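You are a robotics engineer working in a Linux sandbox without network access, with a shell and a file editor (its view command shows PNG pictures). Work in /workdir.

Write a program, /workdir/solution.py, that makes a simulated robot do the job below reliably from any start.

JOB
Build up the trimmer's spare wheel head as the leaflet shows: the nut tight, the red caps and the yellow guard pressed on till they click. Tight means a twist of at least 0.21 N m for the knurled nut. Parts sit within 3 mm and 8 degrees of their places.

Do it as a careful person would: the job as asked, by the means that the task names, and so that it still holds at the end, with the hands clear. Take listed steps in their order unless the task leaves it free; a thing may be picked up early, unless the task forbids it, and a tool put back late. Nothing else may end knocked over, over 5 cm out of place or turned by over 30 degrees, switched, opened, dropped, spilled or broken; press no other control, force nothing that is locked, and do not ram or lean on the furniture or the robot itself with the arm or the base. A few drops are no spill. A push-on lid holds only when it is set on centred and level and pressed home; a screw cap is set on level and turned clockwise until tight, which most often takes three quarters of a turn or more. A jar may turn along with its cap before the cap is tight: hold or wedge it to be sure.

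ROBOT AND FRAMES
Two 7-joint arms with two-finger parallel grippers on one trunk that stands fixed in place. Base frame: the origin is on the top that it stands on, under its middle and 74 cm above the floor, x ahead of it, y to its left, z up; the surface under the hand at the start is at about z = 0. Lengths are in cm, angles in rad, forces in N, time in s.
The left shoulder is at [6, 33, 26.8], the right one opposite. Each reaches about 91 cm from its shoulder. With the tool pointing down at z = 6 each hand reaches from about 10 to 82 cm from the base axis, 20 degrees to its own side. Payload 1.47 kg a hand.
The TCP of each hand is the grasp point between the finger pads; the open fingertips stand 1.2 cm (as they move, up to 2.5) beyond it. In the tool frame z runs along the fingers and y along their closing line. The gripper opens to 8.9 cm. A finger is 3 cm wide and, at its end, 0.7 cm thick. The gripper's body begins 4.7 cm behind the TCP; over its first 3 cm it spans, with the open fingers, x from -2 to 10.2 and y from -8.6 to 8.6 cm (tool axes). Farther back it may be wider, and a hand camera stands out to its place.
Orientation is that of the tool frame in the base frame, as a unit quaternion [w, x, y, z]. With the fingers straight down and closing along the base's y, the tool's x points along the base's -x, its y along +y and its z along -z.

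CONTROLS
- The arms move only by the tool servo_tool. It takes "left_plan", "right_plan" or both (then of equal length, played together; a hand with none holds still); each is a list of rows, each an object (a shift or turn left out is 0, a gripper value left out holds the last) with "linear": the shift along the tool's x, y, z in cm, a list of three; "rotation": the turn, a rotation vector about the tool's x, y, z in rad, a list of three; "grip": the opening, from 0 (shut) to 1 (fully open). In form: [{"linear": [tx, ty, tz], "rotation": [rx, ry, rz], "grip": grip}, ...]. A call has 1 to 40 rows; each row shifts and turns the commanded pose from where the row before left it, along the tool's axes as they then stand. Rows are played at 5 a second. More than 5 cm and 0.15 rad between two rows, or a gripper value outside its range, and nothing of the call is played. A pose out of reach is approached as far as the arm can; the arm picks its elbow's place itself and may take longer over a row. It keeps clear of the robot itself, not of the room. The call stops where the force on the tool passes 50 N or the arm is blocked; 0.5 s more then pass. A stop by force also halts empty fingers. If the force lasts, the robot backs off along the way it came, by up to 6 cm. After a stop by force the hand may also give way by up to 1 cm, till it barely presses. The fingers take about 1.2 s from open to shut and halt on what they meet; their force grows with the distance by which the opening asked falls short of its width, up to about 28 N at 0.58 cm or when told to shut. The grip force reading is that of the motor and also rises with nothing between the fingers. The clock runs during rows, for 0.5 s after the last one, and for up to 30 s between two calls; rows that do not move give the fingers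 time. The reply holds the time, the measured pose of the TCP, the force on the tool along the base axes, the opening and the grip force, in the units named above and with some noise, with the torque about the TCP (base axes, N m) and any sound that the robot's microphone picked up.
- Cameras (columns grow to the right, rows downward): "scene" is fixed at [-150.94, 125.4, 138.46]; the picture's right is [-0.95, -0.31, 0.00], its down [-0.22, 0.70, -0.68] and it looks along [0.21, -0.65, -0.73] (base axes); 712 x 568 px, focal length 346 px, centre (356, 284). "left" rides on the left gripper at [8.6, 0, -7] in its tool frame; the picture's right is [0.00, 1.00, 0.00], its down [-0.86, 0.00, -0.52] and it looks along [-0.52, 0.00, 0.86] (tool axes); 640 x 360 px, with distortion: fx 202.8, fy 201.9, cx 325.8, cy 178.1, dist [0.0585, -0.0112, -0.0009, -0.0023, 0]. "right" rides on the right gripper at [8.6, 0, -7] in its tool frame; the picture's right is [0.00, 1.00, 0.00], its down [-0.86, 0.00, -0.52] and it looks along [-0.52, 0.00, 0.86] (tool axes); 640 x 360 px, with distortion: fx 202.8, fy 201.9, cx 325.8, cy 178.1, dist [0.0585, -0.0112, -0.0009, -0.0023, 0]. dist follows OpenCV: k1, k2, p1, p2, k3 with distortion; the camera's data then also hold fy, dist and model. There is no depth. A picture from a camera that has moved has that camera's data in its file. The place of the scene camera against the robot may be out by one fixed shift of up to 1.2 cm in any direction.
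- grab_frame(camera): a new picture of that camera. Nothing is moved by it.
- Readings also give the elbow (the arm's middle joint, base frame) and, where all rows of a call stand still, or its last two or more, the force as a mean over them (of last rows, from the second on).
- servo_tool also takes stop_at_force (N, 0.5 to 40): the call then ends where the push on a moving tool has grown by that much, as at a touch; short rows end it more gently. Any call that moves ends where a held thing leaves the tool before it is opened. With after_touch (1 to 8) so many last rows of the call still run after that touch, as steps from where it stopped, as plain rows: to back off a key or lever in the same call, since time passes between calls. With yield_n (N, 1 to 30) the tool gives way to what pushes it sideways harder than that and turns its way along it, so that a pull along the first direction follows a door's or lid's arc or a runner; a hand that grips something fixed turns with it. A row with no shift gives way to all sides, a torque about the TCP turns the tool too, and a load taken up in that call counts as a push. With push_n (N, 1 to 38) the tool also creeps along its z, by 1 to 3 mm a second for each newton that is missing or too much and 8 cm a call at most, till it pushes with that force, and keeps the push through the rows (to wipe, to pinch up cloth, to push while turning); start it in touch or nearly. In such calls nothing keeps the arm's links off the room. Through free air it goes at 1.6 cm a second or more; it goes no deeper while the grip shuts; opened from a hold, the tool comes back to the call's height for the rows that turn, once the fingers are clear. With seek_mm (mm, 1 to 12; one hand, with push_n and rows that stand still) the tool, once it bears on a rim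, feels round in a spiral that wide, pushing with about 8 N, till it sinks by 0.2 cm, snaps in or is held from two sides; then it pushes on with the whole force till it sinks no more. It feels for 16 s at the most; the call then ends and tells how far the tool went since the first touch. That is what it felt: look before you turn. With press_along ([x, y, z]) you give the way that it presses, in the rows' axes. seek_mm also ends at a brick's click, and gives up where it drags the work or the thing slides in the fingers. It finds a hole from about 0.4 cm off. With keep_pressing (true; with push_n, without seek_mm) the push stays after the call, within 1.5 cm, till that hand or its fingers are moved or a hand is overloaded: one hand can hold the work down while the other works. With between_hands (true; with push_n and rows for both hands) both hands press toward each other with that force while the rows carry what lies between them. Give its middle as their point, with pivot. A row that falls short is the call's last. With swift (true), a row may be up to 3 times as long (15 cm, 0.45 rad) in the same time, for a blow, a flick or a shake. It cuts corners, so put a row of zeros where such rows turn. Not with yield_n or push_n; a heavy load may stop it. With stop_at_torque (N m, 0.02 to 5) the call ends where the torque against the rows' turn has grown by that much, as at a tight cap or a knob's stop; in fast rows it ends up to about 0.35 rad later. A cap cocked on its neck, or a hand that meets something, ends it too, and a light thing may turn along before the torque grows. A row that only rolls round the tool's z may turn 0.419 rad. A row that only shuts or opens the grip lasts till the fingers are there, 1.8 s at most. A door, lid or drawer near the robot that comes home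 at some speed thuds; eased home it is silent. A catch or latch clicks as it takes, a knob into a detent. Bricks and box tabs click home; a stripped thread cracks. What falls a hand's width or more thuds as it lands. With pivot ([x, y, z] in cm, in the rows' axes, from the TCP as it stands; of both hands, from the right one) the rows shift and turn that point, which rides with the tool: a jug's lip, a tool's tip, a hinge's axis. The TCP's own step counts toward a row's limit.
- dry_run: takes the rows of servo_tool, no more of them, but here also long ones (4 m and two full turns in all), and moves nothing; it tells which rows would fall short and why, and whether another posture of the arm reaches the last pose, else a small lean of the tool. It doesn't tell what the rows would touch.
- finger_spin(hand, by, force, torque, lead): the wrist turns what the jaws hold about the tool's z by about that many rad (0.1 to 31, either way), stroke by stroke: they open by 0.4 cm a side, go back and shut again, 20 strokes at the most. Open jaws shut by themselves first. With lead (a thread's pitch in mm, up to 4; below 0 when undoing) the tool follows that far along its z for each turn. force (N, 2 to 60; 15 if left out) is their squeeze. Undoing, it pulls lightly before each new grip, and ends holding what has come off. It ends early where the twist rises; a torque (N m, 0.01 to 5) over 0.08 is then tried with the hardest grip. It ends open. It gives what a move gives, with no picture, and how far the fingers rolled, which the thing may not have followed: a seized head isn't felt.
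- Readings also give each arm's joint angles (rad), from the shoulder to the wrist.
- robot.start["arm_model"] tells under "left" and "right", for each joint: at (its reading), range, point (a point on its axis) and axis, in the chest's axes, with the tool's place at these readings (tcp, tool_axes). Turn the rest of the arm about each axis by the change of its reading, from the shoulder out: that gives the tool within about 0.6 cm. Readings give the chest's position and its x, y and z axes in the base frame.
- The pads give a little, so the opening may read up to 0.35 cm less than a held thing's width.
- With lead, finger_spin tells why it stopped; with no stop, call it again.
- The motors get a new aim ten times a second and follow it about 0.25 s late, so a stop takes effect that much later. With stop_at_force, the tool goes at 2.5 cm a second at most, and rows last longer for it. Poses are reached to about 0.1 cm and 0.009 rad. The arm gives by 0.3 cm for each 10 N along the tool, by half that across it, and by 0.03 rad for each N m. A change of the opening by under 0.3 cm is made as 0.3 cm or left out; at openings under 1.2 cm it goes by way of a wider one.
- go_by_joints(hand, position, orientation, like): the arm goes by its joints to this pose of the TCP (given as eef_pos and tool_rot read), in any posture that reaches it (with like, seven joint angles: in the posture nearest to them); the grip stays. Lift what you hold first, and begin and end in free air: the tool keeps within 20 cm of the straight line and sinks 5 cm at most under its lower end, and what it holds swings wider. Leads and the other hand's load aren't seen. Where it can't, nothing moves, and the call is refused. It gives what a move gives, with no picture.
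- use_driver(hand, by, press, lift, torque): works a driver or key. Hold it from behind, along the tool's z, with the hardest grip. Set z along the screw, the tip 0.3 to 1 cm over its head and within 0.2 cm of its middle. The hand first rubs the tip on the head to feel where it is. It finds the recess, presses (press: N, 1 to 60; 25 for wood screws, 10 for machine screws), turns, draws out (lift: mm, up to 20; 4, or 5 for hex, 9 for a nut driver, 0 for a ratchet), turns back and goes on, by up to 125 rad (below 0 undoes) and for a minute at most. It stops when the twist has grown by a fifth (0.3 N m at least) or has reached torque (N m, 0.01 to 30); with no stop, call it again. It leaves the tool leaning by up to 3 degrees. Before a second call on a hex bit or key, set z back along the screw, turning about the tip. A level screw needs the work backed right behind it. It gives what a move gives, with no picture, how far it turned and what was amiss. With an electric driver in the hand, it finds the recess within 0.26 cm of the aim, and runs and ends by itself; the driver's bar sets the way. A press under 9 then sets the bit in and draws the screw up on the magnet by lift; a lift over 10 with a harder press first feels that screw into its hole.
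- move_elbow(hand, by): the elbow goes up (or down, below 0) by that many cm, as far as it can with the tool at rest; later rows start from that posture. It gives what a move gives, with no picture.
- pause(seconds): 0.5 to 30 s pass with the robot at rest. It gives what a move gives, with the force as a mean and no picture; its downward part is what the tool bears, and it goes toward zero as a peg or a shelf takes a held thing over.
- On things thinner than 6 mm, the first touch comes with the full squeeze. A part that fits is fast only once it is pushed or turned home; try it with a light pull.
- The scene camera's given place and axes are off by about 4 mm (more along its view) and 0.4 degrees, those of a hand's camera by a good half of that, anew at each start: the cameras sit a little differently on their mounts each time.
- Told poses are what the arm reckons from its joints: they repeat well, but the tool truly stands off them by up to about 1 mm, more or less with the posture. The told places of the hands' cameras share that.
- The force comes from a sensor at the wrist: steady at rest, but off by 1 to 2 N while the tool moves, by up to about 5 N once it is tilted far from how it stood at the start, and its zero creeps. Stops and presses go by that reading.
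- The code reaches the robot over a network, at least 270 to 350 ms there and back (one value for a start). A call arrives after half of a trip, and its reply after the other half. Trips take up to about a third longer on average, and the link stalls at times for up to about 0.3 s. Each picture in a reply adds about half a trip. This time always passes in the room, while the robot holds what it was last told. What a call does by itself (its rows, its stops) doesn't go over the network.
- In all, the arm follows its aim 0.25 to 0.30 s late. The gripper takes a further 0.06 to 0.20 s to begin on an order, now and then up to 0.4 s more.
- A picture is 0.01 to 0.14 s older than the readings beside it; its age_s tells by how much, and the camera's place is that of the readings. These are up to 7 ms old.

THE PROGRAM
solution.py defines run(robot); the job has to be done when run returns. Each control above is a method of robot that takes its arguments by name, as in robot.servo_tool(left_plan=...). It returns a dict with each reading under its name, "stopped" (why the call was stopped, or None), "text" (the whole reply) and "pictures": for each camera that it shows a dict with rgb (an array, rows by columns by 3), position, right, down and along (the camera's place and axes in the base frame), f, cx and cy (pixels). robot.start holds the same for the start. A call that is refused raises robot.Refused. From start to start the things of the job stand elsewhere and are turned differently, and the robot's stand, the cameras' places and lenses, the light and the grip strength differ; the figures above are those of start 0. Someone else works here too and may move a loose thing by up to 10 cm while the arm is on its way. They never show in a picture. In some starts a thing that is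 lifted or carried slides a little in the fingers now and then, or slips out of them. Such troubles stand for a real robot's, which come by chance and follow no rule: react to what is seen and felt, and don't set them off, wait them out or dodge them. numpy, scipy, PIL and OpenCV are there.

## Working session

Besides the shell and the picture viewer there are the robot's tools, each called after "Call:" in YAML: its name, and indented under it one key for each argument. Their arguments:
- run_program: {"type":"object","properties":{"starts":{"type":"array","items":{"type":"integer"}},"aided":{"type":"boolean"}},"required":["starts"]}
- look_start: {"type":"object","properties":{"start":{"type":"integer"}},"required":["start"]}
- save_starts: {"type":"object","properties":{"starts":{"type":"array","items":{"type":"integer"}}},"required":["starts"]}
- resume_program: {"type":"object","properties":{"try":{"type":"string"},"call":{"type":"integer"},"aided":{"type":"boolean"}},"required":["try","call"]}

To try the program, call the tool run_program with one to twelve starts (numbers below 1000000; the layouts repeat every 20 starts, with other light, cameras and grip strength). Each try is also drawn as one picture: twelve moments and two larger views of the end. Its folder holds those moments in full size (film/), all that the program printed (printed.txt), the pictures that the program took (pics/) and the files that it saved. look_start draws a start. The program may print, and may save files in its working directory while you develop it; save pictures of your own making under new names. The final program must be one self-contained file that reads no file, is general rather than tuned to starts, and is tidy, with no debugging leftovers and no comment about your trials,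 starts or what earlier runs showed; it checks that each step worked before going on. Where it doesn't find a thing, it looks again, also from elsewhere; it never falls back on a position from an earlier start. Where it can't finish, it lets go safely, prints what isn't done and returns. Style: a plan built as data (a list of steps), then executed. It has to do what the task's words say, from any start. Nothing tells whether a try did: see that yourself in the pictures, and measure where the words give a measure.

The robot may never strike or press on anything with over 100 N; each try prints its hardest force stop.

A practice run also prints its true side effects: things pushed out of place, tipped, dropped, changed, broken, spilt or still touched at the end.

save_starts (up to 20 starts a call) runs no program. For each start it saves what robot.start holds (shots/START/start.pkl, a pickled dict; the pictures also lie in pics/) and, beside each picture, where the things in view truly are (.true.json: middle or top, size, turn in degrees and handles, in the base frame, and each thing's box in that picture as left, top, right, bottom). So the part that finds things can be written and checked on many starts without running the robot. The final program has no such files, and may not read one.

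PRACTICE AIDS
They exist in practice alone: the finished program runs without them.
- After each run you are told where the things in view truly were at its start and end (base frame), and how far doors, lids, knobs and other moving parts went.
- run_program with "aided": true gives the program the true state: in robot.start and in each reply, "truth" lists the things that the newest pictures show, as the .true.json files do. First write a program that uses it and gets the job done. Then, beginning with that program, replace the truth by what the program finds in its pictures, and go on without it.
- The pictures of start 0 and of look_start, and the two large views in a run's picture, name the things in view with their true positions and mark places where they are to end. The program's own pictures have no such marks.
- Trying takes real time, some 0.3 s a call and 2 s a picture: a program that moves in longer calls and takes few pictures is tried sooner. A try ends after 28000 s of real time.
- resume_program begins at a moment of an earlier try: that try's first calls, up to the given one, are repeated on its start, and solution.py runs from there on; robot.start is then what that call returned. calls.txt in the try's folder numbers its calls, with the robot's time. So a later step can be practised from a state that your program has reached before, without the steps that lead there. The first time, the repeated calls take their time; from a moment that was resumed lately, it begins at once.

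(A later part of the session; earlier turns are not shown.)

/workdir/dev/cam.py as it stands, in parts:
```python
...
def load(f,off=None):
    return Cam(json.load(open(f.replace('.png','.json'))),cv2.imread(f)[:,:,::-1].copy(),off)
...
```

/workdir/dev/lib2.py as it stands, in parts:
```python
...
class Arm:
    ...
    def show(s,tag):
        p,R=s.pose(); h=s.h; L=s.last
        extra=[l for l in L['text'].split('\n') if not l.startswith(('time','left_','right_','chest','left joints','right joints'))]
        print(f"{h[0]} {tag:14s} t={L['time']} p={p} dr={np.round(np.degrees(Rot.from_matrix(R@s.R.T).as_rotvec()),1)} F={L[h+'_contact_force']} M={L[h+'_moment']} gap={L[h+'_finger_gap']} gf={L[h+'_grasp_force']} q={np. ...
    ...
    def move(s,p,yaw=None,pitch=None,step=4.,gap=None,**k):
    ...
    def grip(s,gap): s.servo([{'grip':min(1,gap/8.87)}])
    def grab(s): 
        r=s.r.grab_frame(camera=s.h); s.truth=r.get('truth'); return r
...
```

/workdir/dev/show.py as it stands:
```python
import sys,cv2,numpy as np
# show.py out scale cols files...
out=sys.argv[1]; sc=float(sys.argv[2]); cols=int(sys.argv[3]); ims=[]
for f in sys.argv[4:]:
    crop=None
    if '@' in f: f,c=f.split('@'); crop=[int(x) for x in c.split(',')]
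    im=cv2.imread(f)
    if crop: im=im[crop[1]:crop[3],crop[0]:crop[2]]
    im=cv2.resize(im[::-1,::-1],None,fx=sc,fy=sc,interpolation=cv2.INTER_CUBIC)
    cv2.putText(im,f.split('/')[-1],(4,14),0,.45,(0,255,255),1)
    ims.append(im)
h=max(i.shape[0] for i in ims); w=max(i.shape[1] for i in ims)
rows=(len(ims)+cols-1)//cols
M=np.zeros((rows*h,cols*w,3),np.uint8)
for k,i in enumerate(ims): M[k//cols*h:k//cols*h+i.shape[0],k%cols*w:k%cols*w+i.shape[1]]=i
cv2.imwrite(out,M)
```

Call:
run_program:
  starts: [10,11,12,13,14,15,16,17,18,19]
  aided: true

```text
start 10: the program ran to its end; ended at 25 s after 13 calls; force stops 0; side effects: none; picture: runs/009_start10/film.png
truly, at the start (base frame, cm): flanged bush middle [29.9, -33.2, 1.9], turned -101.0 degrees; dust shield middle [32.9, 28.0, 2.6], turned -86.0 degrees; spare feed wheel middle [20.5, -24.9, 1.5], turned -153.0 degrees; spare pinch wheel middle [27.5, -24.6, 1.5], turned 165.0 degrees; edge guide middle [22.3, 28.0, 1.7], turned -123.0 degrees; spindle cap middle [20.7, -31.4, 1.7], turned -49.0 degrees; knurled nut middle [26.1, -29.9, 1.7], turned -139.0 degrees; finger guard middle [31.7, 36.7, 3.1], turned -90.0 degrees; wheel head leaflet middle [53.0, 1.4, 13.3], turned -86.0 degrees; wheel board middle [25.3, -25.6, 0.5], turned -101.0 degrees; head casting middle [28.0, 2.0, 3.7], turned -90.0 degrees; guard board middle [27.0, 30.5, 0.8], turned -90.0 degrees
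truly, at the end (base frame, cm): flanged bush middle [29.9, -33.2, 1.9], turned -101.0 degrees; dust shield middle [32.9, 28.0, 2.6], turned -86.0 degrees; spare feed wheel middle [20.5, -24.9, 1.5], turned -153.0 degrees; spare pinch wheel middle [27.5, -24.6, 1.5], turned 165.0 degrees; edge guide middle [22.3, 28.0, 1.7], turned -123.0 degrees; spindle cap middle [20.7, -31.4, 1.7], turned -49.0 degrees; spindle cap middle [22.2, 34.3, 1.7], turned -178.0 degrees; knurled nut middle [26.1, -29.9, 1.7], turned -139.0 degrees; finger guard middle [31.7, 36.7, 3.1], turned -90.0 degrees; wheel board middle [25.3, -25.6, 0.5], turned -101.0 degrees; guard board middle [27.0, 30.5, 0.8], turned -90.0 degrees; head casting middle [28.0, 2.0, 3.7], turned -90.0 degrees; wheel head leaflet middle [53.0, 1.4, 13.3], turned -86.0 degrees

start 11: the program ran to its end; ended at 24 s after 13 calls; force stops 0; side effects: none; picture: runs/009_start11/film.png
truly, at the start (base frame, cm): flanged bush middle [34.2, 14.1, 1.0], turned 26.0 degrees; flanged bush middle [28.4, -28.3, 1.9], turned 90.0 degrees; dust shield middle [31.5, 26.8, 2.6], turned -93.0 degrees; spare feed wheel middle [22.5, -32.5, 1.5], turned -90.0 degrees; spare pinch wheel middle [33.3, -25.8, 1.5], turned -178.0 degrees; edge guide middle [24.4, 33.4, 1.7], turned 18.0 degrees; knurled nut middle [21.2, -26.3, 1.7], turned 162.0 degrees; finger guard middle [30.6, 37.3, 3.1], turned 85.0 degrees; wheel head leaflet middle [53.0, 4.2, 13.3], turned -84.0 degrees; head casting middle [28.0, 2.0, 3.7], turned -90.0 degrees; wheel board middle [27.0, -26.5, 0.5], turned -90.0 degrees; guard board middle [26.0, 31.7, 0.8], turned -93.0 degrees
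truly, at the end (base frame, cm): flanged bush middle [28.4, -28.3, 1.9], turned 90.0 degrees; dust shield middle [31.5, 26.8, 2.6], turned -93.0 degrees; spare feed wheel middle [22.5, -32.5, 1.5], turned -90.0 degrees; spare pinch wheel middle [33.3, -25.8, 1.5], turned -178.0 degrees; edge guide middle [24.4, 33.4, 1.7], turned 18.0 degrees; spindle cap middle [20.5, -19.5, 1.7], turned -90.0 degrees; spindle cap middle [19.2, 34.9, 1.7], turned -116.0 degrees; knurled nut middle [21.2, -26.3, 1.7], turned 162.0 degrees; finger guard middle [30.6, 37.3, 3.1], turned 85.0 degrees; wheel board middle [27.0, -26.5, 0.5], turned -90.0 degrees; guard board middle [26.0, 31.7, 0.8], turned -93.0 degrees; head casting middle [28.0, 2.0, 3.7], turned -90.0 degrees; wheel head leaflet middle [53.0, 4.2, 13.3], turned -84.0 degrees

start 12: the program ran to its end; ended at 26 s after 13 calls; force stops 0; side effects: none; picture: runs/009_start12/film.png
truly, at the start (base frame, cm): flanged bush middle [36.5, -25.0, 1.9], turned -13.0 degrees; dust shield middle [37.7, 23.6, 2.6], turned -95.0 degrees; spare feed wheel middle [29.6, -32.5, 1.5], turned 157.0 degrees; spare pinch wheel middle [31.4, -22.7, 1.5], turned 75.0 degrees; edge guide middle [26.4, 27.6, 1.7], turned -95.0 degrees; spindle cap middle [31.3, -26.9, 1.7], turned 50.0 degrees; spindle cap middle [32.2, 24.5, 1.7], turned -44.0 degrees; finger guard middle [32.8, 33.6, 3.1], turned 54.0 degrees; wheel head leaflet middle [58.0, 1.8, 13.3], turned -93.0 degrees; wheel board middle [31.1, -25.7, 0.5], turned -101.0 degrees; head casting middle [33.0, 2.0, 3.7], turned -90.0 degrees; guard board middle [32.3, 28.6, 0.8], turned -95.0 degrees
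truly, at the end (base frame, cm): flanged bush middle [36.5, -25.0, 1.9], turned -13.0 degrees; dust shield middle [37.7, 23.6, 2.6], turned -95.0 degrees; spare feed wheel middle [29.6, -32.5, 1.5], turned 157.0 degrees; spare pinch wheel middle [31.4, -22.7, 1.5], turned 75.0 degrees; edge guide middle [26.4, 27.6, 1.7], turned -95.0 degrees; spindle cap middle [31.3, -26.9, 1.7], turned 50.0 degrees; knurled nut middle [26.0, -22.4, 1.7], turned 103.0 degrees; finger guard middle [32.8, 33.6, 3.1], turned 54.0 degrees; wheel board middle [31.1, -25.7, 0.5], turned -101.0 degrees; guard board middle [32.3, 28.6, 0.8], turned -95.0 degrees; head casting middle [33.0, 2.0, 3.7], turned -90.0 degrees

start 13: the program ran to its end; ended at 25 s after 13 calls; force stops 0; side effects: none; picture: runs/009_start13/film.png
truly, at the start (base frame, cm): flanged bush middle [33.4, 9.8, 1.0], turned 147.0 degrees; flanged bush middle [30.3, -37.1, 1.9], turned -64.0 degrees; dust shield middle [32.7, 21.0, 2.6], turned -90.0 degrees; spare feed wheel middle [22.0, -37.1, 1.5], turned 49.0 degrees; spare pinch wheel middle [31.0, -25.6, 1.5], turned -72.0 degrees; knurled nut middle [32.4, -30.9, 1.7], turned -86.0 degrees; finger guard middle [28.7, 31.1, 3.1], turned 123.0 degrees; wheel head leaflet middle [52.7, -8.4, 13.3], turned -90.0 degrees; head casting middle [28.0, -3.0, 3.7], turned -90.0 degrees; wheel board middle [27.6, -33.0, 0.5], turned -72.0 degrees; guard board middle [27.0, 25.5, 0.8], turned -90.0 degrees
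truly, at the end (base frame, cm): flanged bush middle [30.3, -37.1, 1.9], turned -64.0 degrees; dust shield middle [32.7, 21.0, 2.6], turned -90.0 degrees; spare feed wheel middle [22.0, -37.1, 1.5], turned 49.0 degrees; spare pinch wheel middle [31.0, -25.6, 1.5], turned -72.0 degrees; spindle cap middle [21.7, -28.7, 1.7], turned -140.0 degrees; spindle cap middle [20.5, 31.5, 1.7], turned -90.0 degrees; knurled nut middle [32.4, -30.9, 1.7], turned -86.0 degrees; finger guard middle [28.7, 31.1, 3.1], turned 123.0 degrees; wheel board middle [27.6, -33.0, 0.5], turned -72.0 degrees; guard board middle [27.0, 25.5, 0.8], turned -90.0 degrees; wheel head leaflet middle [52.7, -8.4, 13.3], turned -90.0 degrees; head casting middle [28.0, -3.0, 3.7], turned -90.0 degrees

start 14: the program ran to its end; ended at 25 s after 13 calls; force stops 0; side effects: none; picture: runs/009_start14/film.png
truly, at the start (base frame, cm): flanged bush middle [38.6, -36.7, 1.9], turned -85.0 degrees; dust shield middle [34.5, 21.3, 2.4], turned 5.0 degrees; spare feed wheel middle [31.0, -37.7, 1.5], turned -32.0 degrees; spare pinch wheel middle [36.2, -25.6, 1.5], turned -159.0 degrees; edge guide middle [25.3, 20.3, 1.7], turned -85.0 degrees; spindle cap middle [27.3, -32.4, 1.7], turned 49.0 degrees; spindle cap middle [28.1, 25.9, 1.7], turned 20.0 degrees; knurled nut middle [26.4, -25.4, 1.7], turned 171.0 degrees; finger guard middle [35.8, 27.8, 3.1], turned 88.0 degrees; wheel board middle [32.1, -30.7, 0.5], turned -85.0 degrees; head casting middle [33.0, -3.0, 3.7], turned -90.0 degrees; wheel head leaflet middle [58.3, -4.4, 13.3], turned -89.0 degrees; guard board middle [31.0, 22.3, 0.8], turned -85.0 degrees
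truly, at the end (base frame, cm): flanged bush middle [38.6, -36.7, 1.9], turned -85.0 degrees; spare feed wheel middle [31.0, -37.7, 1.5], turned -32.0 degrees; spare pinch wheel middle [36.2, -25.6, 1.5], turned -159.0 degrees; edge guide middle [25.3, 20.3, 1.7], turned -85.0 degrees; spindle cap middle [27.3, -32.4, 1.7], turned 49.0 degrees; knurled nut middle [26.4, -25.4, 1.7], turned 171.0 degrees; finger guard middle [35.8, 27.8, 3.1], turned 88.0 degrees; wheel board middle [32.1, -30.7, 0.5], turned -85.0 degrees; guard board middle [31.0, 22.3, 0.8], turned -85.0 degrees; head casting middle [33.0, -3.0, 3.7], turned -90.0 degrees; wheel head leaflet middle [58.3, -4.4, 13.3], turned -89.0 degrees

start 15: the program ran to its end; ended at 25 s after 13 calls; force stops 0; side effects: none; picture: runs/009_start15/film.png
truly, at the start (base frame, cm): flanged bush middle [45.9, 9.5, 1.0], turned 13.0 degrees; flanged bush middle [26.0, -28.8, 1.9], turned -45.0 degrees; dust shield middle [37.8, 24.2, 2.4], turned 13.0 degrees; spare feed wheel middle [33.6, -37.1, 1.5], turned -174.0 degrees; spare pinch wheel middle [38.8, -28.3, 1.5], turned -117.0 degrees; edge guide middle [29.4, 24.4, 1.7], turned 67.0 degrees; spindle cap middle [35.9, -31.9, 1.7], turned 24.0 degrees; spindle cap middle [31.2, 31.4, 1.7], turned 65.0 degrees; knurled nut middle [31.7, -26.6, 1.7], turned 11.0 degrees; finger guard middle [37.2, 31.5, 3.1], turned -83.0 degrees; wheel head leaflet middle [58.3, -4.8, 13.3], turned -90.0 degrees; head casting middle [33.0, -3.0, 3.7], turned -90.0 degrees; guard board middle [33.3, 24.7, 0.8], turned -83.0 degrees; wheel board middle [31.2, -31.2, 0.5], turned -117.0 degrees
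truly, at the end (base frame, cm): flanged bush middle [26.0, -28.8, 1.9], turned -45.0 degrees; dust shield middle [37.8, 24.2, 2.4], turned 13.0 degrees; spare feed wheel middle [33.6, -37.1, 1.5], turned -174.0 degrees; spare pinch wheel middle [38.8, -28.3, 1.5], turned -117.0 degrees; edge guide middle [29.4, 24.4, 1.7], turned 67.0 degrees; spindle cap middle [35.9, -31.9, 1.7], turned 24.0 degrees; spindle cap middle [31.2, 31.4, 1.7], turned 65.0 degrees; knurled nut middle [31.7, -26.6, 1.7], turned 11.0 degrees; finger guard middle [37.2, 31.5, 3.1], turned -83.0 degrees; wheel board middle [31.2, -31.2, 0.5], turned -117.0 degrees; guard board middle [33.3, 24.7, 0.8], turned -83.0 degrees; wheel head leaflet middle [58.3, -4.8, 13.3], turned -90.0 degrees

start 16: the program ran to its end; ended at 25 s after 13 calls; force stops 0; side effects: none; picture: runs/009_start16/film.png
truly, at the start (base frame, cm): flanged bush middle [31.5, 14.3, 0.8], turned 12.0 degrees; flanged bush middle [29.8, -26.2, 1.9], turned 125.0 degrees; dust shield middle [32.1, 23.6, 2.6], turned -93.0 degrees; spare feed wheel middle [26.6, -32.9, 1.5], turned -83.0 degrees; spare pinch wheel middle [33.1, -20.9, 1.5], turned 92.0 degrees; edge guide middle [20.7, 27.2, 1.7], turned -93.0 degrees; spindle cap middle [23.1, -20.3, 1.7], turned -83.0 degrees; spindle cap middle [25.5, 30.9, 1.7], turned -139.0 degrees; knurled nut middle [28.0, -21.0, 1.7], turned -179.0 degrees; finger guard middle [31.6, 34.3, 3.1], turned -93.0 degrees; wheel board middle [30.4, -26.4, 0.5], turned -83.0 degrees; wheel head leaflet middle [54.2, -2.4, 13.3], turned -89.0 degrees; head casting middle [28.0, 2.0, 3.7], turned -90.0 degrees; guard board middle [26.6, 28.4, 0.8],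 turned -93.0 degrees
truly, at the end (base frame, cm): flanged bush middle [31.5, 14.3, 0.8], turned 12.0 degrees; flanged bush middle [29.8, -26.2, 1.9], turned 125.0 degrees; dust shield middle [32.1, 23.6, 2.6], turned -93.0 degrees; spare feed wheel middle [26.6, -32.9, 1.5], turned -83.0 degrees; spare pinch wheel middle [33.1, -20.9, 1.5], turned 92.0 degrees; edge guide middle [20.7, 27.2, 1.7], turned -93.0 degrees; spindle cap middle [23.1, -20.3, 1.7], turned -83.0 degrees; spindle cap middle [25.5, 30.9, 1.7], turned -139.0 degrees; knurled nut middle [28.0, -21.0, 1.7], turned -179.0 degrees; finger guard middle [31.6, 34.3, 3.1], turned -93.0 degrees; wheel board middle [30.4, -26.4, 0.5], turned -83.0 degrees; guard board middle [26.6, 28.4, 0.8], turned -93.0 degrees; wheel head leaflet middle [54.2, -2.4, 13.3], turned -89.0 degrees; head casting middle [28.0, 2.0, 3.7], turned -90.0 degrees

start 17: the program ran to its end; ended at 26 s after 13 calls; force stops 0; side effects: none; picture: runs/009_start17/film.png
truly, at the start (base frame, cm): flanged bush middle [38.5, -20.9, 1.9], turned 78.0 degrees; dust shield middle [37.7, 31.0, 2.6], turned -90.0 degrees; spare feed wheel middle [38.5, -27.6, 1.5], turned 179.0 degrees; spare pinch wheel middle [25.8, -19.6, 1.5], turned 45.0 degrees; edge guide middle [26.1, 34.1, 1.7], turned -90.0 degrees; spindle cap middle [32.2, 31.4, 1.7], turned -153.0 degrees; knurled nut middle [32.3, -26.1, 1.7], turned -14.0 degrees; finger guard middle [33.1, 39.9, 3.1], turned -89.0 degrees; wheel head leaflet middle [58.4, 3.5, 13.3], turned -93.0 degrees; head casting middle [33.0, 7.0, 3.7], turned -90.0 degrees; wheel board middle [32.0, -21.5, 0.5], turned -90.0 degrees; guard board middle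 [32.0, 35.6, 0.8], turned -90.0 degrees
truly, at the end (base frame, cm): flanged bush middle [38.5, -20.9, 1.9], turned 78.0 degrees; dust shield middle [37.7, 31.0, 2.6], turned -90.0 degrees; spare feed wheel middle [38.5, -27.6, 1.5], turned 179.0 degrees; spare pinch wheel middle [25.8, -19.6, 1.5], turned 45.0 degrees; edge guide middle [26.1, 34.1, 1.7], turned -90.0 degrees; spindle cap middle [32.2, 31.4, 1.7], turned -153.0 degrees; knurled nut middle [32.3, -26.1, 1.7], turned -14.0 degrees; finger guard middle [33.1, 39.9, 3.1], turned -89.0 degrees; guard board middle [32.0, 35.6, 0.8], turned -90.0 degrees; wheel board middle [32.0, -21.5, 0.5], turned -90.0 degrees; head casting middle [33.0, 7.0, 3.7], turned -90.0 degrees

start 18: the program ran to its end; ended at 24 s after 13 calls; force stops 0; side effects: none; picture: runs/009_start18/film.png
truly, at the start (base frame, cm): flanged bush middle [40.8, 34.3, 0.8], turned 58.0 degrees; flanged bush middle [22.9, -33.1, 1.9], turned -96.0 degrees; dust shield middle [33.0, 24.4, 2.6], turned -87.0 degrees; spare feed wheel middle [20.3, -25.9, 1.5], turned 173.0 degrees; spare pinch wheel middle [32.5, -20.5, 1.5], turned -90.0 degrees; edge guide middle [25.3, 28.4, 1.7], turned -148.0 degrees; spindle cap middle [26.2, -27.3, 1.7], turned 154.0 degrees; spindle cap middle [20.3, 34.4, 1.7], turned -87.0 degrees; knurled nut middle [33.6, -26.3, 1.7], turned 84.0 degrees; finger guard middle [31.4, 35.1, 3.1], turned -87.0 degrees; wheel head leaflet middle [53.4, 4.4, 13.3], turned -87.0 degrees; wheel board middle [27.0, -26.5, 0.5], turned -90.0 degrees; guard board middle [27.0, 28.7, 0.8], turned -87.0 degrees; head casting middle [28.0, 2.0, 3.7], turned -90.0 degrees
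truly, at the end (base frame, cm): flanged bush middle [40.8, 34.3, 0.8], turned 58.0 degrees; flanged bush middle [22.9, -33.1, 1.9], turned -96.0 degrees; dust shield middle [33.0, 24.4, 2.6], turned -87.0 degrees; spare feed wheel middle [20.3, -25.9, 1.5], turned 173.0 degrees; spare pinch wheel middle [32.5, -20.5, 1.5], turned -90.0 degrees; edge guide middle [25.3, 28.4, 1.7], turned -148.0 degrees; spindle cap middle [26.2, -27.3, 1.7], turned 154.0 degrees; spindle cap middle [20.3, 34.4, 1.7], turned -87.0 degrees; knurled nut middle [33.6, -26.3, 1.7], turned 84.0 degrees; finger guard middle [31.4, 35.1, 3.1], turned -87.0 degrees; wheel board middle [27.0, -26.5, 0.5], turned -90.0 degrees; guard board middle [27.0, 28.7, 0.8], turned -87.0 degrees; head casting middle [28.0, 2.0, 3.7], turned -90.0 degrees

start 19: the program ran to its end; ended at 24 s after 13 calls; force stops 0; side effects: none; picture: runs/009_start19/film.png
truly, at the start (base frame, cm): flanged bush middle [19.5, 15.2, 1.0], turned -87.0 degrees; flanged bush middle [25.2, -26.5, 1.9], turned -83.0 degrees; dust shield middle [37.9, 30.4, 2.6], turned 125.0 degrees; spare feed wheel middle [37.7, -25.4, 1.5], turned 10.0 degrees; spare pinch wheel middle [32.5, -19.0, 1.5], turned -78.0 degrees; edge guide middle [25.2, 34.4, 1.7], turned 35.0 degrees; spindle cap middle [25.8, -16.1, 1.7], turned -99.0 degrees; spindle cap middle [30.8, 33.6, 1.7], turned -77.0 degrees; knurled nut middle [37.3, -19.2, 1.7], turned 8.0 degrees; finger guard middle [33.8, 42.0, 3.1], turned -117.0 degrees; head casting middle [33.0, 7.0, 3.7], turned -90.0 degrees; wheel head leaflet middle [57.4, 10.6, 13.3], turned -91.0 degrees; wheel board middle [31.2, -24.0, 0.5], turned -99.0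 degrees; guard board middle [32.0, 35.9, 0.8], turned -100.0 degrees
truly, at the end (base frame, cm): flanged bush middle [25.2, -26.5, 1.9], turned -83.0 degrees; dust shield middle [37.9, 30.4, 2.6], turned 125.0 degrees; spare feed wheel middle [37.7, -25.4, 1.5], turned 10.0 degrees; spare pinch wheel middle [32.5, -19.0, 1.5], turned -78.0 degrees; edge guide middle [25.2, 34.4, 1.7], turned 35.0 degrees; spindle cap middle [30.8, 33.6, 1.7], turned -77.0 degrees; knurled nut middle [37.3, -19.2, 1.7], turned 8.0 degrees; finger guard middle [33.8, 42.0, 3.1], turned -117.0 degrees; guard board middle [32.0, 35.9, 0.8], turned -100.0 degrees; wheel board middle [31.2, -24.0, 0.5], turned -99.0 degrees; head casting middle [33.0, 7.0, 3.7], turned -90.0 degrees; wheel head leaflet middle [57.4, 10.6, 13.3], turned -91.0 degrees
```

```bash
cd /workdir; python3 - <<'EOF'
import json,glob,numpy as np
ab={'flanged bush':'bush','dust shield':'shld','spare feed wheel':'feed','spare pinch wheel':'pinch','edge guide':'guide','spindle cap':'cap','knurled nut':'nut','finger guard':'guard'}
for k in range(20):
    f=glob.glob(f'runs/00[89]_start{k}/truth.json')[0]; U=json.load(open(f))
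    s=f'{k}: n={sum(u["name"] in ab for u in U)} '
    for u in U:
        if u['name'] in ab:
            c=u['centre']; r=np.hypot(c[0]-6,abs(c[1])-33)
            if r<20.5 or u['tilt'] or (u['name']=='flanged bush' and c[1]>0): s+=f"{ab[u['name']]}({c[0]},{c[1]},{c[2]} r{r:.0f}"+(f" y{u['yaw']:.0f}" if u['name'] in('edge guide','dust shield','finger guard') or u['tilt'] else '')+(f" T{u['tilt']}" if u['tilt'] else '')+') '
        elif u['name'] not in('head casting','wheel board','guard board','wheel head leaflet'): s+='['+u['name']+str(u['centre'])+'] '
    print(s)
EOF
```

```text
0: n=10 bush(16.1,21.7,1.0 r15) 
1: n=10 bush(24.6,30.7,1.9 r19) nut(26.1,-31.8,1.7 r20) 
2: n=10 bush(40.2,29.6,1.0 r34) shld(28.4,38.5,2.3 r23 y-178 T6) feed(20.7,-23.2,1.5 r18) guide(20.8,37.3,1.7 r15 y31) [press plate board[42.0, -16.0, -17.2]] 
3: n=10 feed(20.3,-23.7,1.5 r17) guide(21.3,29.5,1.7 r16 y-88) cap(24.3,-30.3,1.7 r18) cap(23.8,34.7,1.7 r18) bush(11.6,9.7,1.0 r24) bush(20.3,-33.4,1.9 r14) 
4: n=10 bush(44.3,17.9,1.0 r41) guide(25.3,30.5,1.7 r19 y-178) 
5: n=10 nut(26.1,-32.2,1.7 r20) bush(18.3,4.5,1.0 r31) 
6: n=10 guide(26.1,34.5,1.7 r20 y129) bush(18.0,34.4,0.8 r12 y-63 T101) nut(25.6,-27.0,1.7 r20) 
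7: n=10 bush(17.3,25.0,1.0 r14) 
8: n=10 bush(30.2,24.4,1.9 r26) guide(25.4,33.1,1.7 r19 y-15) 
9: n=10 bush(10.3,17.7,1.0 r16) 
10: n=10 feed(20.5,-24.9,1.5 r17) guide(22.3,28.0,1.7 r17 y-123) cap(20.7,-31.4,1.7 r15) nut(26.1,-29.9,1.7 r20) bush(18.4,20.2,1.9 r18) cap(22.2,34.3,1.7 r16) 
11: n=10 bush(34.2,14.1,1.0 r34) feed(22.5,-32.5,1.5 r17) guide(24.4,33.4,1.7 r18 y18) nut(21.2,-26.3,1.7 r17) cap(19.2,34.9,1.7 r13) cap(20.5,-19.5,1.7 r20) 
12: n=10 bush(24.4,21.9,1.9 r21) 
13: n=10 bush(33.4,9.8,1.0 r36) feed(22.0,-37.1,1.5 r17) cap(20.5,31.5,1.7 r15) cap(21.7,-28.7,1.7 r16) 
14: n=10 shld(34.5,21.3,2.4 r31 y5 T13) bush(21.3,27.9,1.9 r16) 
15: n=10 bush(45.9,9.5,1.0 r46) bush(26.0,-28.8,1.9 r20) shld(37.8,24.2,2.4 r33 y13 T13) 
16: n=10 bush(31.5,14.3,0.8 r32 y12 T101) guide(20.7,27.2,1.7 r16 y-93) cap(25.5,30.9,1.7 r20) 
17: n=10 guide(26.1,34.1,1.7 r20 y-90) bush(18.1,15.9,1.0 r21) 
18: n=10 bush(40.8,34.3,0.8 r35 y58 T101) bush(22.9,-33.1,1.9 r17) feed(20.3,-25.9,1.5 r16) guide(25.3,28.4,1.7 r20 y-148) cap(20.3,34.4,1.7 r14) 
19: n=10 bush(19.5,15.2,1.0 r22) bush(25.2,-26.5,1.9 r20) guide(25.2,34.4,1.7 r19 y35) 
```

```bash
cd /workdir; ls runs/008_start3/pics; python3 dev/show.py /tmp/a.png 1 2 runs/008_start3/pics/003_left.png runs/008_start3/pics/007_left.png runs/008_start6/pics/007_left.png runs/008_start6/pics/009_left.png runs/008_start9/pics/003_left.png runs/008_start9/pics/011_right.png
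```

```text
000_left.json
000_left.png
000_right.json
000_right.png
000_scene.json
000_scene.png
004_left.json
004_left.png
006_left.json
006_left.png
009_left.json
009_left.png
011_left.json
011_left.png
014_right.json
014_right.png
016_right.json
016_right.png[ WARN:0@0.010] global loadsave.cpp:275 findDecoder imread_('runs/008_start3/pics/003_left.png'): can't open/read file: check file path/integrity
Traceback (most recent call last):
  File "/workdir/dev/show.py", line 9, in <module>
    im=cv2.resize(im[::-1,::-1],None,fx=sc,fy=sc,interpolation=cv2.INTER_CUBIC)
                  ~~^^^^^^^^^^^
TypeError: 'NoneType' object is not subscriptable
```

View /tmp/a.png

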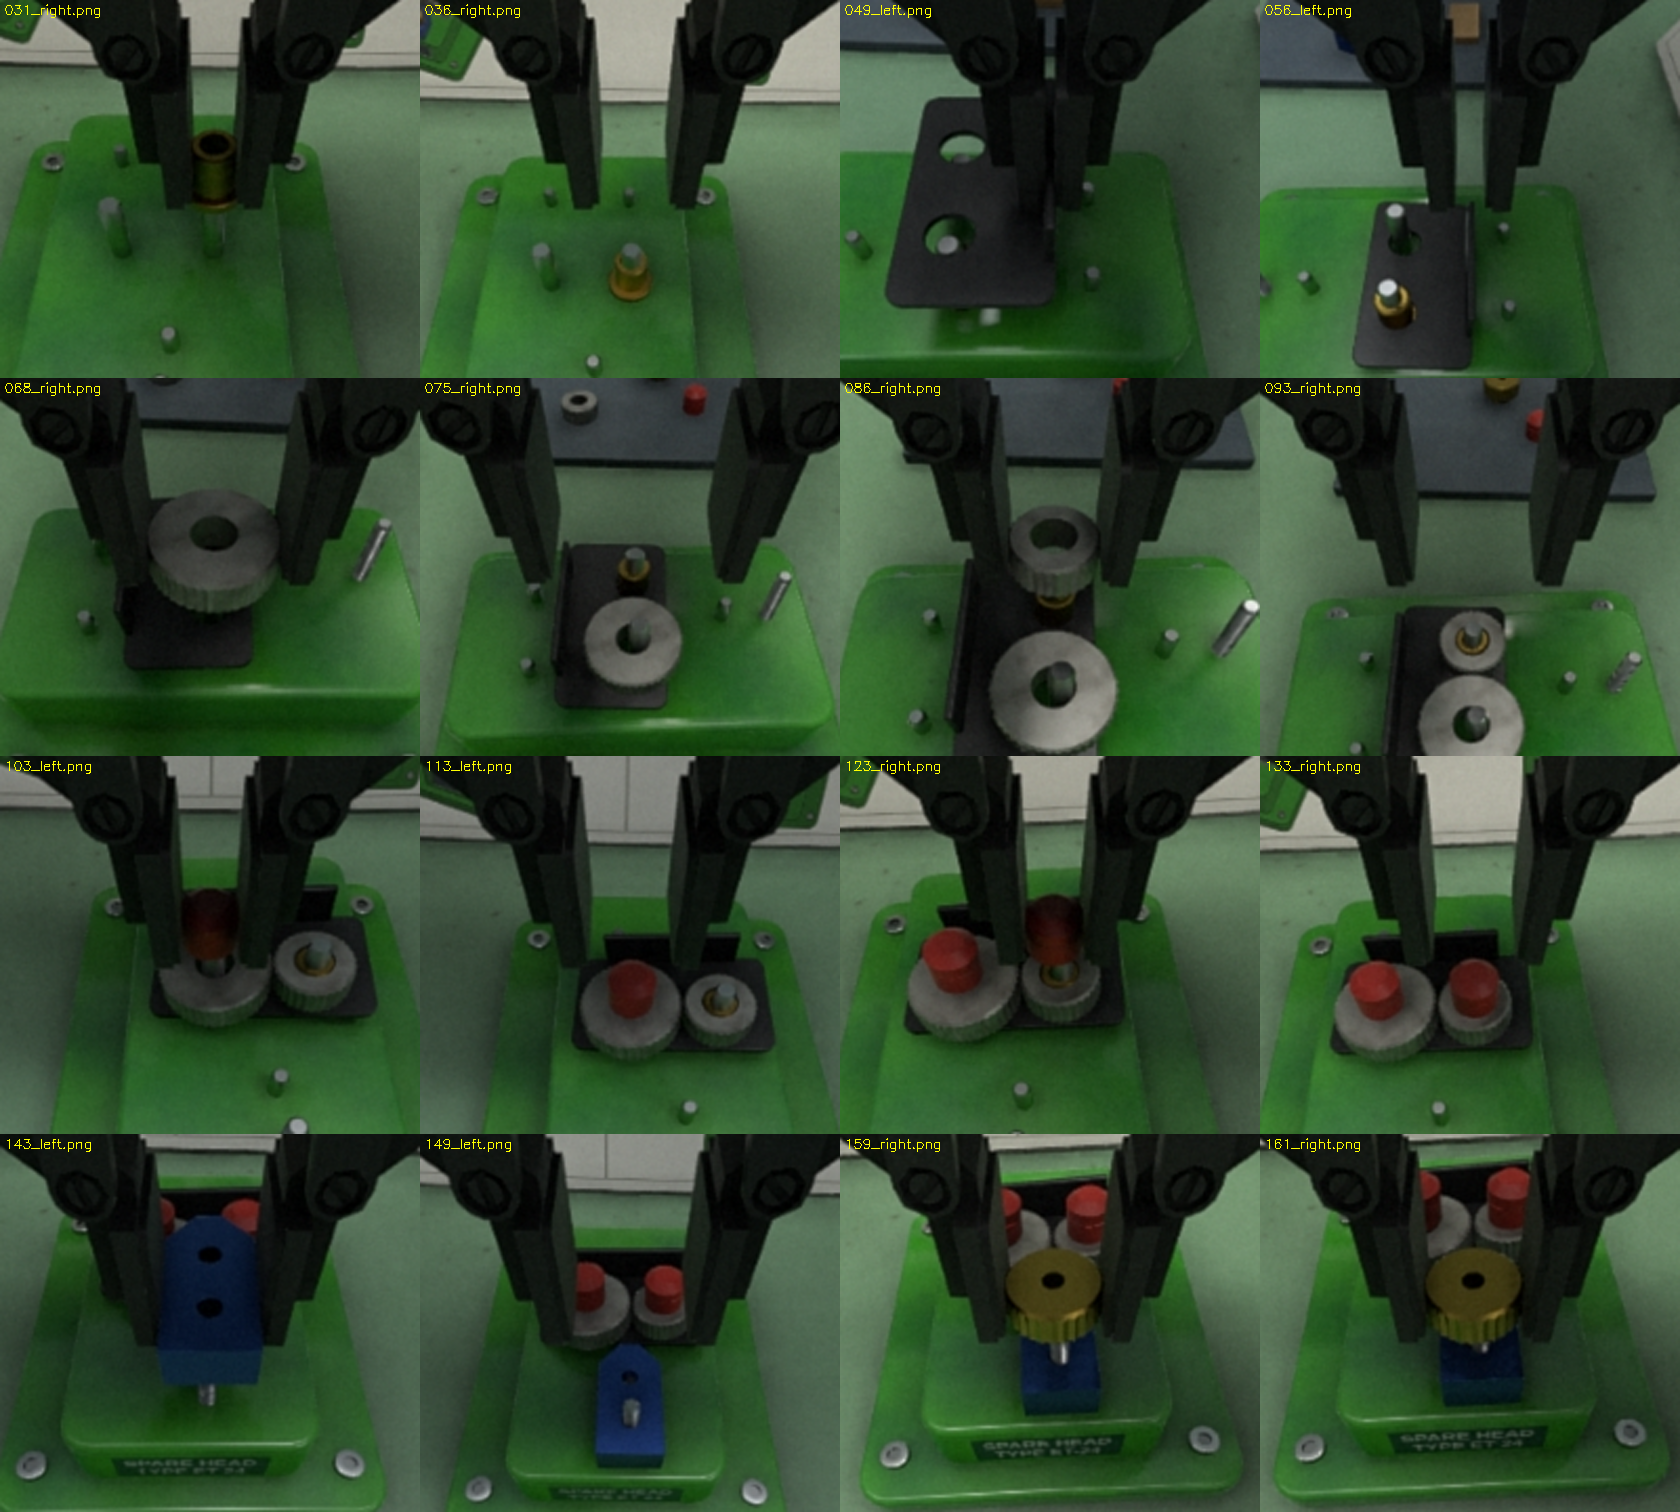

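```bash
cd /workdir; python3 dev/show.py /tmp/a.png 1 2 runs/008_start3/pics/004_left.png runs/008_start3/pics/009_left.png runs/008_start6/pics/009_left.png runs/008_start6/pics/011_left.png runs/008_start9/pics/004_left.png runs/008_start9/pics/014_right.png runs/008_start9/pics/006_left.png runs/008_start2/pics/016_right.png
```

```text
[ WARN:0@0.061] global loadsave.cpp:275 findDecoder imread_('runs/008_start9/pics/006_left.png'): can't open/read file: check file path/integrity
Traceback (most recent call last):
  File "/workdir/dev/show.py", line 9, in <module>
    im=cv2.resize(im[::-1,::-1],None,fx=sc,fy=sc,interpolation=cv2.INTER_CUBIC)
                  ~~^^^^^^^^^^^
TypeError: 'NoneType' object is not subscriptable
```

View /tmp/a.png

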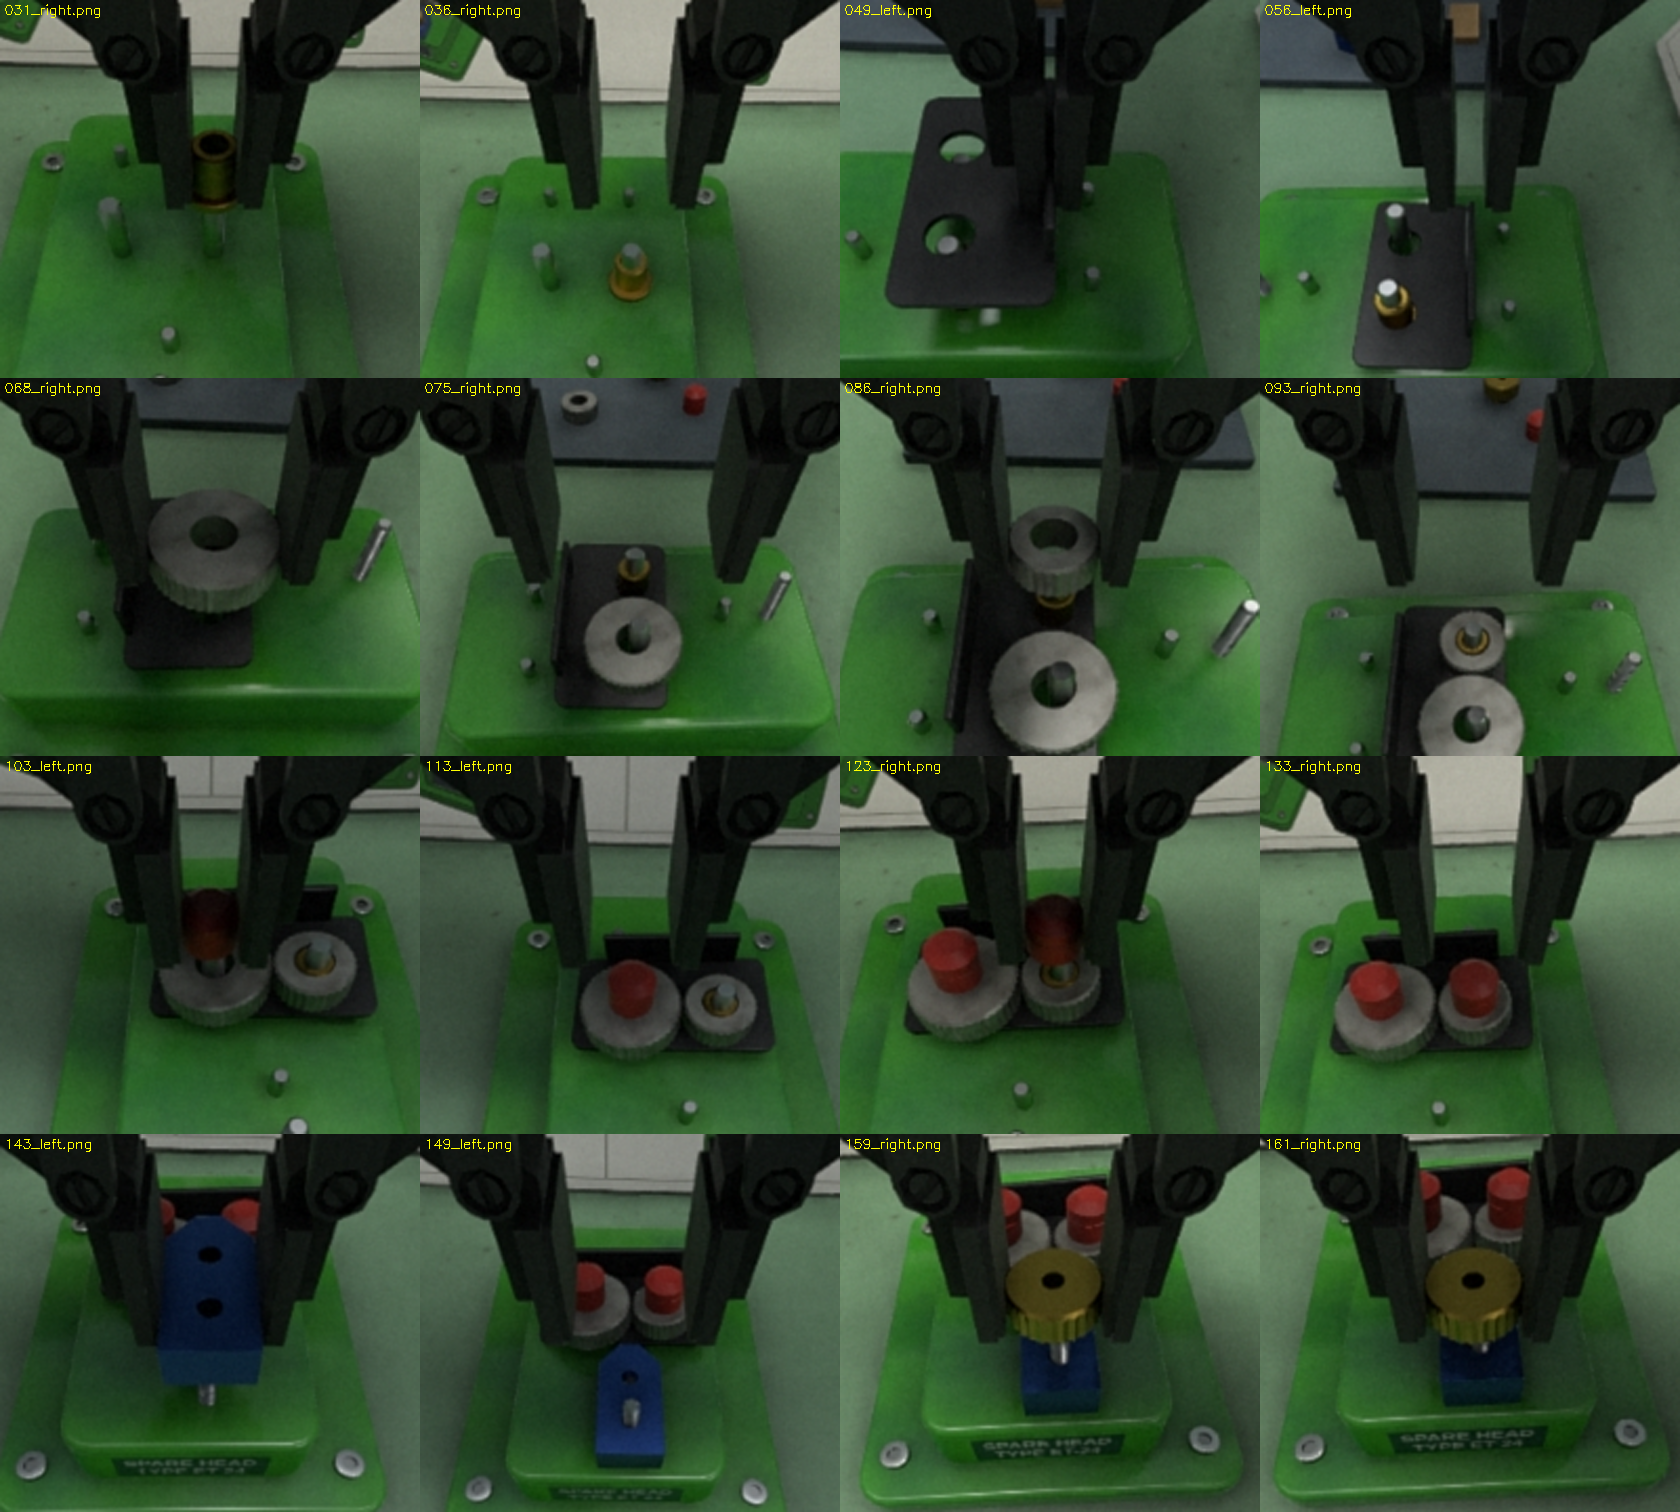

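```bash
cd /workdir; cat > dev/show.py <<'EOF'
import sys,cv2,numpy as np,glob,os
# show.py out scale cols files...   file may be  RUN_START#k  e.g. 8_3#0 (k-th picture after the start) ; @x0,y0,x1,y1 crops
out=sys.argv[1]; sc=float(sys.argv[2]); cols=int(sys.argv[3]); ims=[]
if os.path.exists(out): os.remove(out)
for f in sys.argv[4:]:
    crop=None
    if '@' in f: f,c=f.split('@'); crop=[int(x) for x in c.split(',')]
    if '#' in f:
        d,k=f.split('#'); r,s=d.split('_'); fs=[x for x in sorted(glob.glob(f'runs/{int(r):03d}_start{s}/pics/*.png')) if '/000_' not in x]; f=fs[int(k)]
    im=cv2.imread(f)
    if crop: im=im[crop[1]:crop[3],crop[0]:crop[2]]
    im=cv2.resize(im[::-1,::-1],None,fx=sc,fy=sc,interpolation=cv2.INTER_CUBIC)
    cv2.putText(im,f.replace('runs/','').replace('/pics','').replace('start',''),(4,14),0,.45,(0,255,255),1)
    ims.append(im)
h=max(i.shape[0] for i in ims); w=max(i.shape[1] for i in ims)
rows=(len(ims)+cols-1)//cols
M=np.zeros((rows*h,cols*w,3),np.uint8)
for k,i in enumerate(ims): M[k//cols*h:k//cols*h+i.shape[0],k%cols*w:k%cols*w+i.shape[1]]=i
cv2.imwrite(out,M)
EOF
python3 dev/show.py /tmp/a.png 1 2 8_3#0 8_3#2 8_6#2 8_6#3 8_9#0 8_9#4 8_9#1 8_2#5 && echo ok
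```

```text
ok
```

View /tmp/a.png

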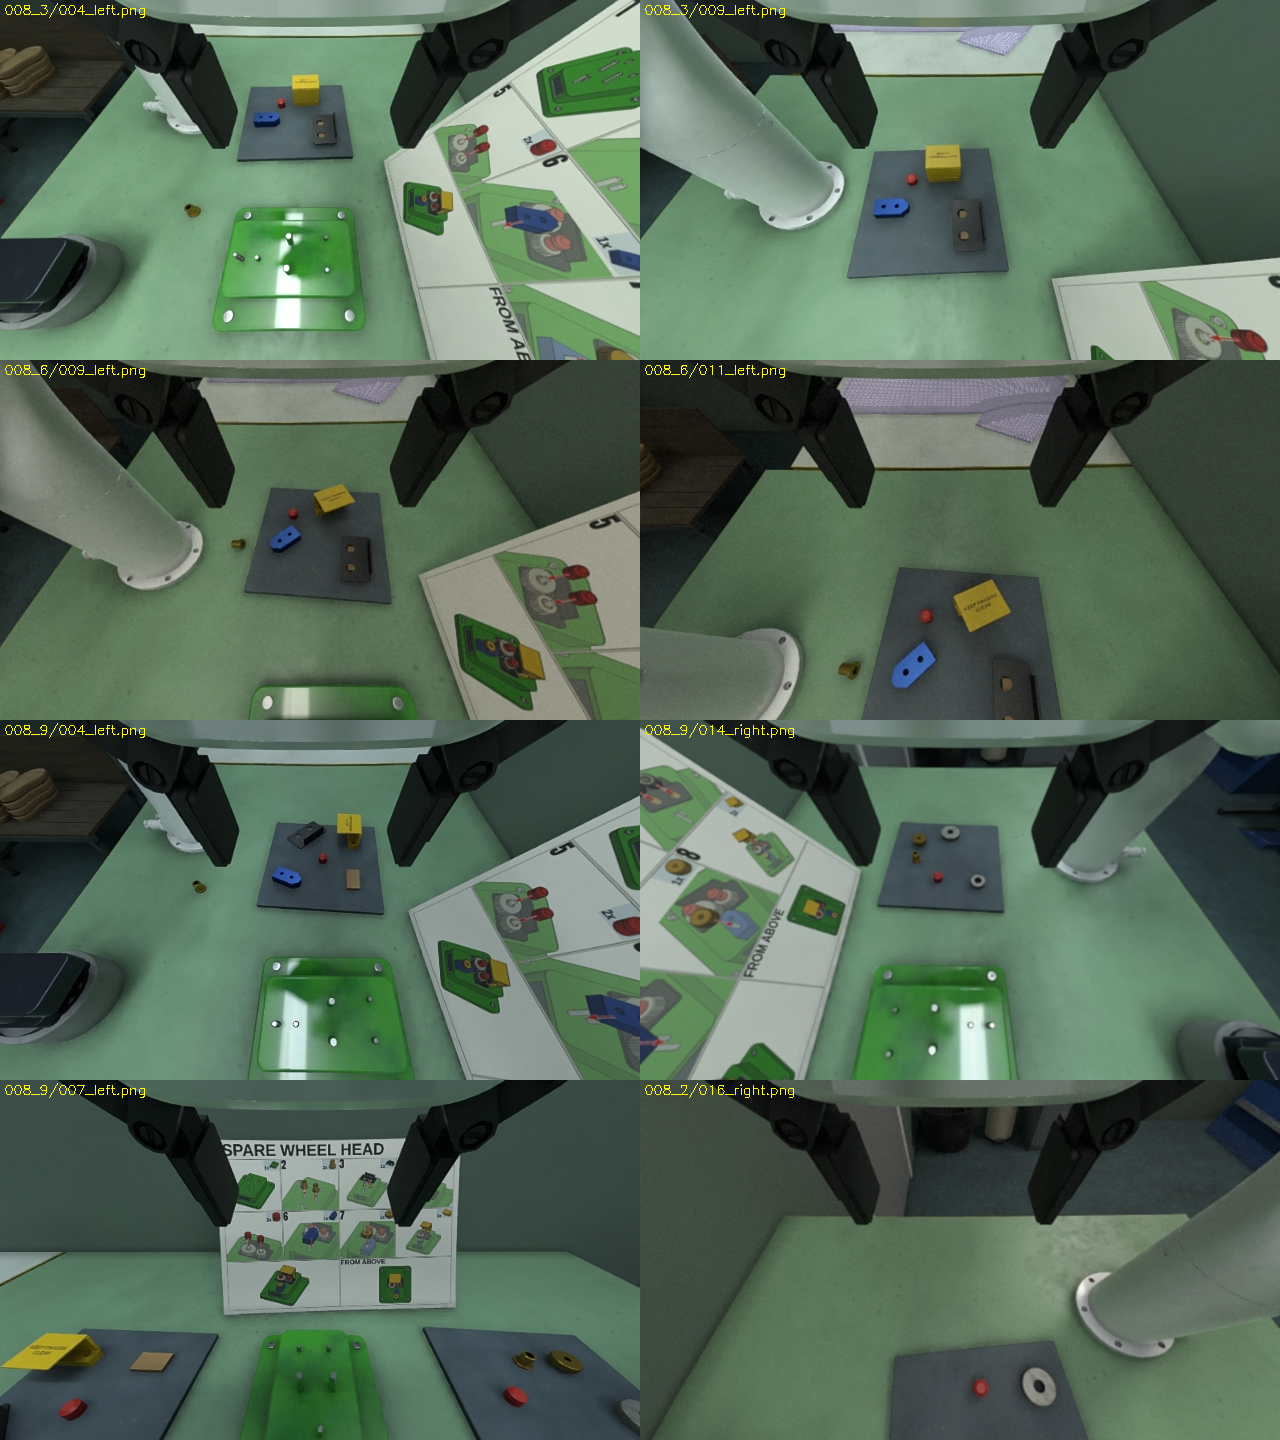

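```bash
cd /workdir; cp dev/lib2.py solution.py; cat >> solution.py <<'EOF'
def run(robot):
    L,R=Arm(robot,'left'),Arm(robot,'right')
    R.move([30,-35,30],-90); L.move([28,12,20],0,gap=1.8); L.show('l')
    R.move([30,-20,26],90,0); R.move([28,-4,21],90,45); R.show('r'); R.grab()
    R.move([28,0,19],90,45); R.show('r'); R.grab()
    R.move([28,-12,26],90,55); R.show('r'); R.grab()
    L.move([28,12,20],90); L.show('l'); R.grab()
    R.move([28,-2,20],90,45); R.show('r'); R.grab()
    L.grip(8.87); R.grab()
    L.grip(5.6); R.grab()
EOF
```

```text
(no output)
```

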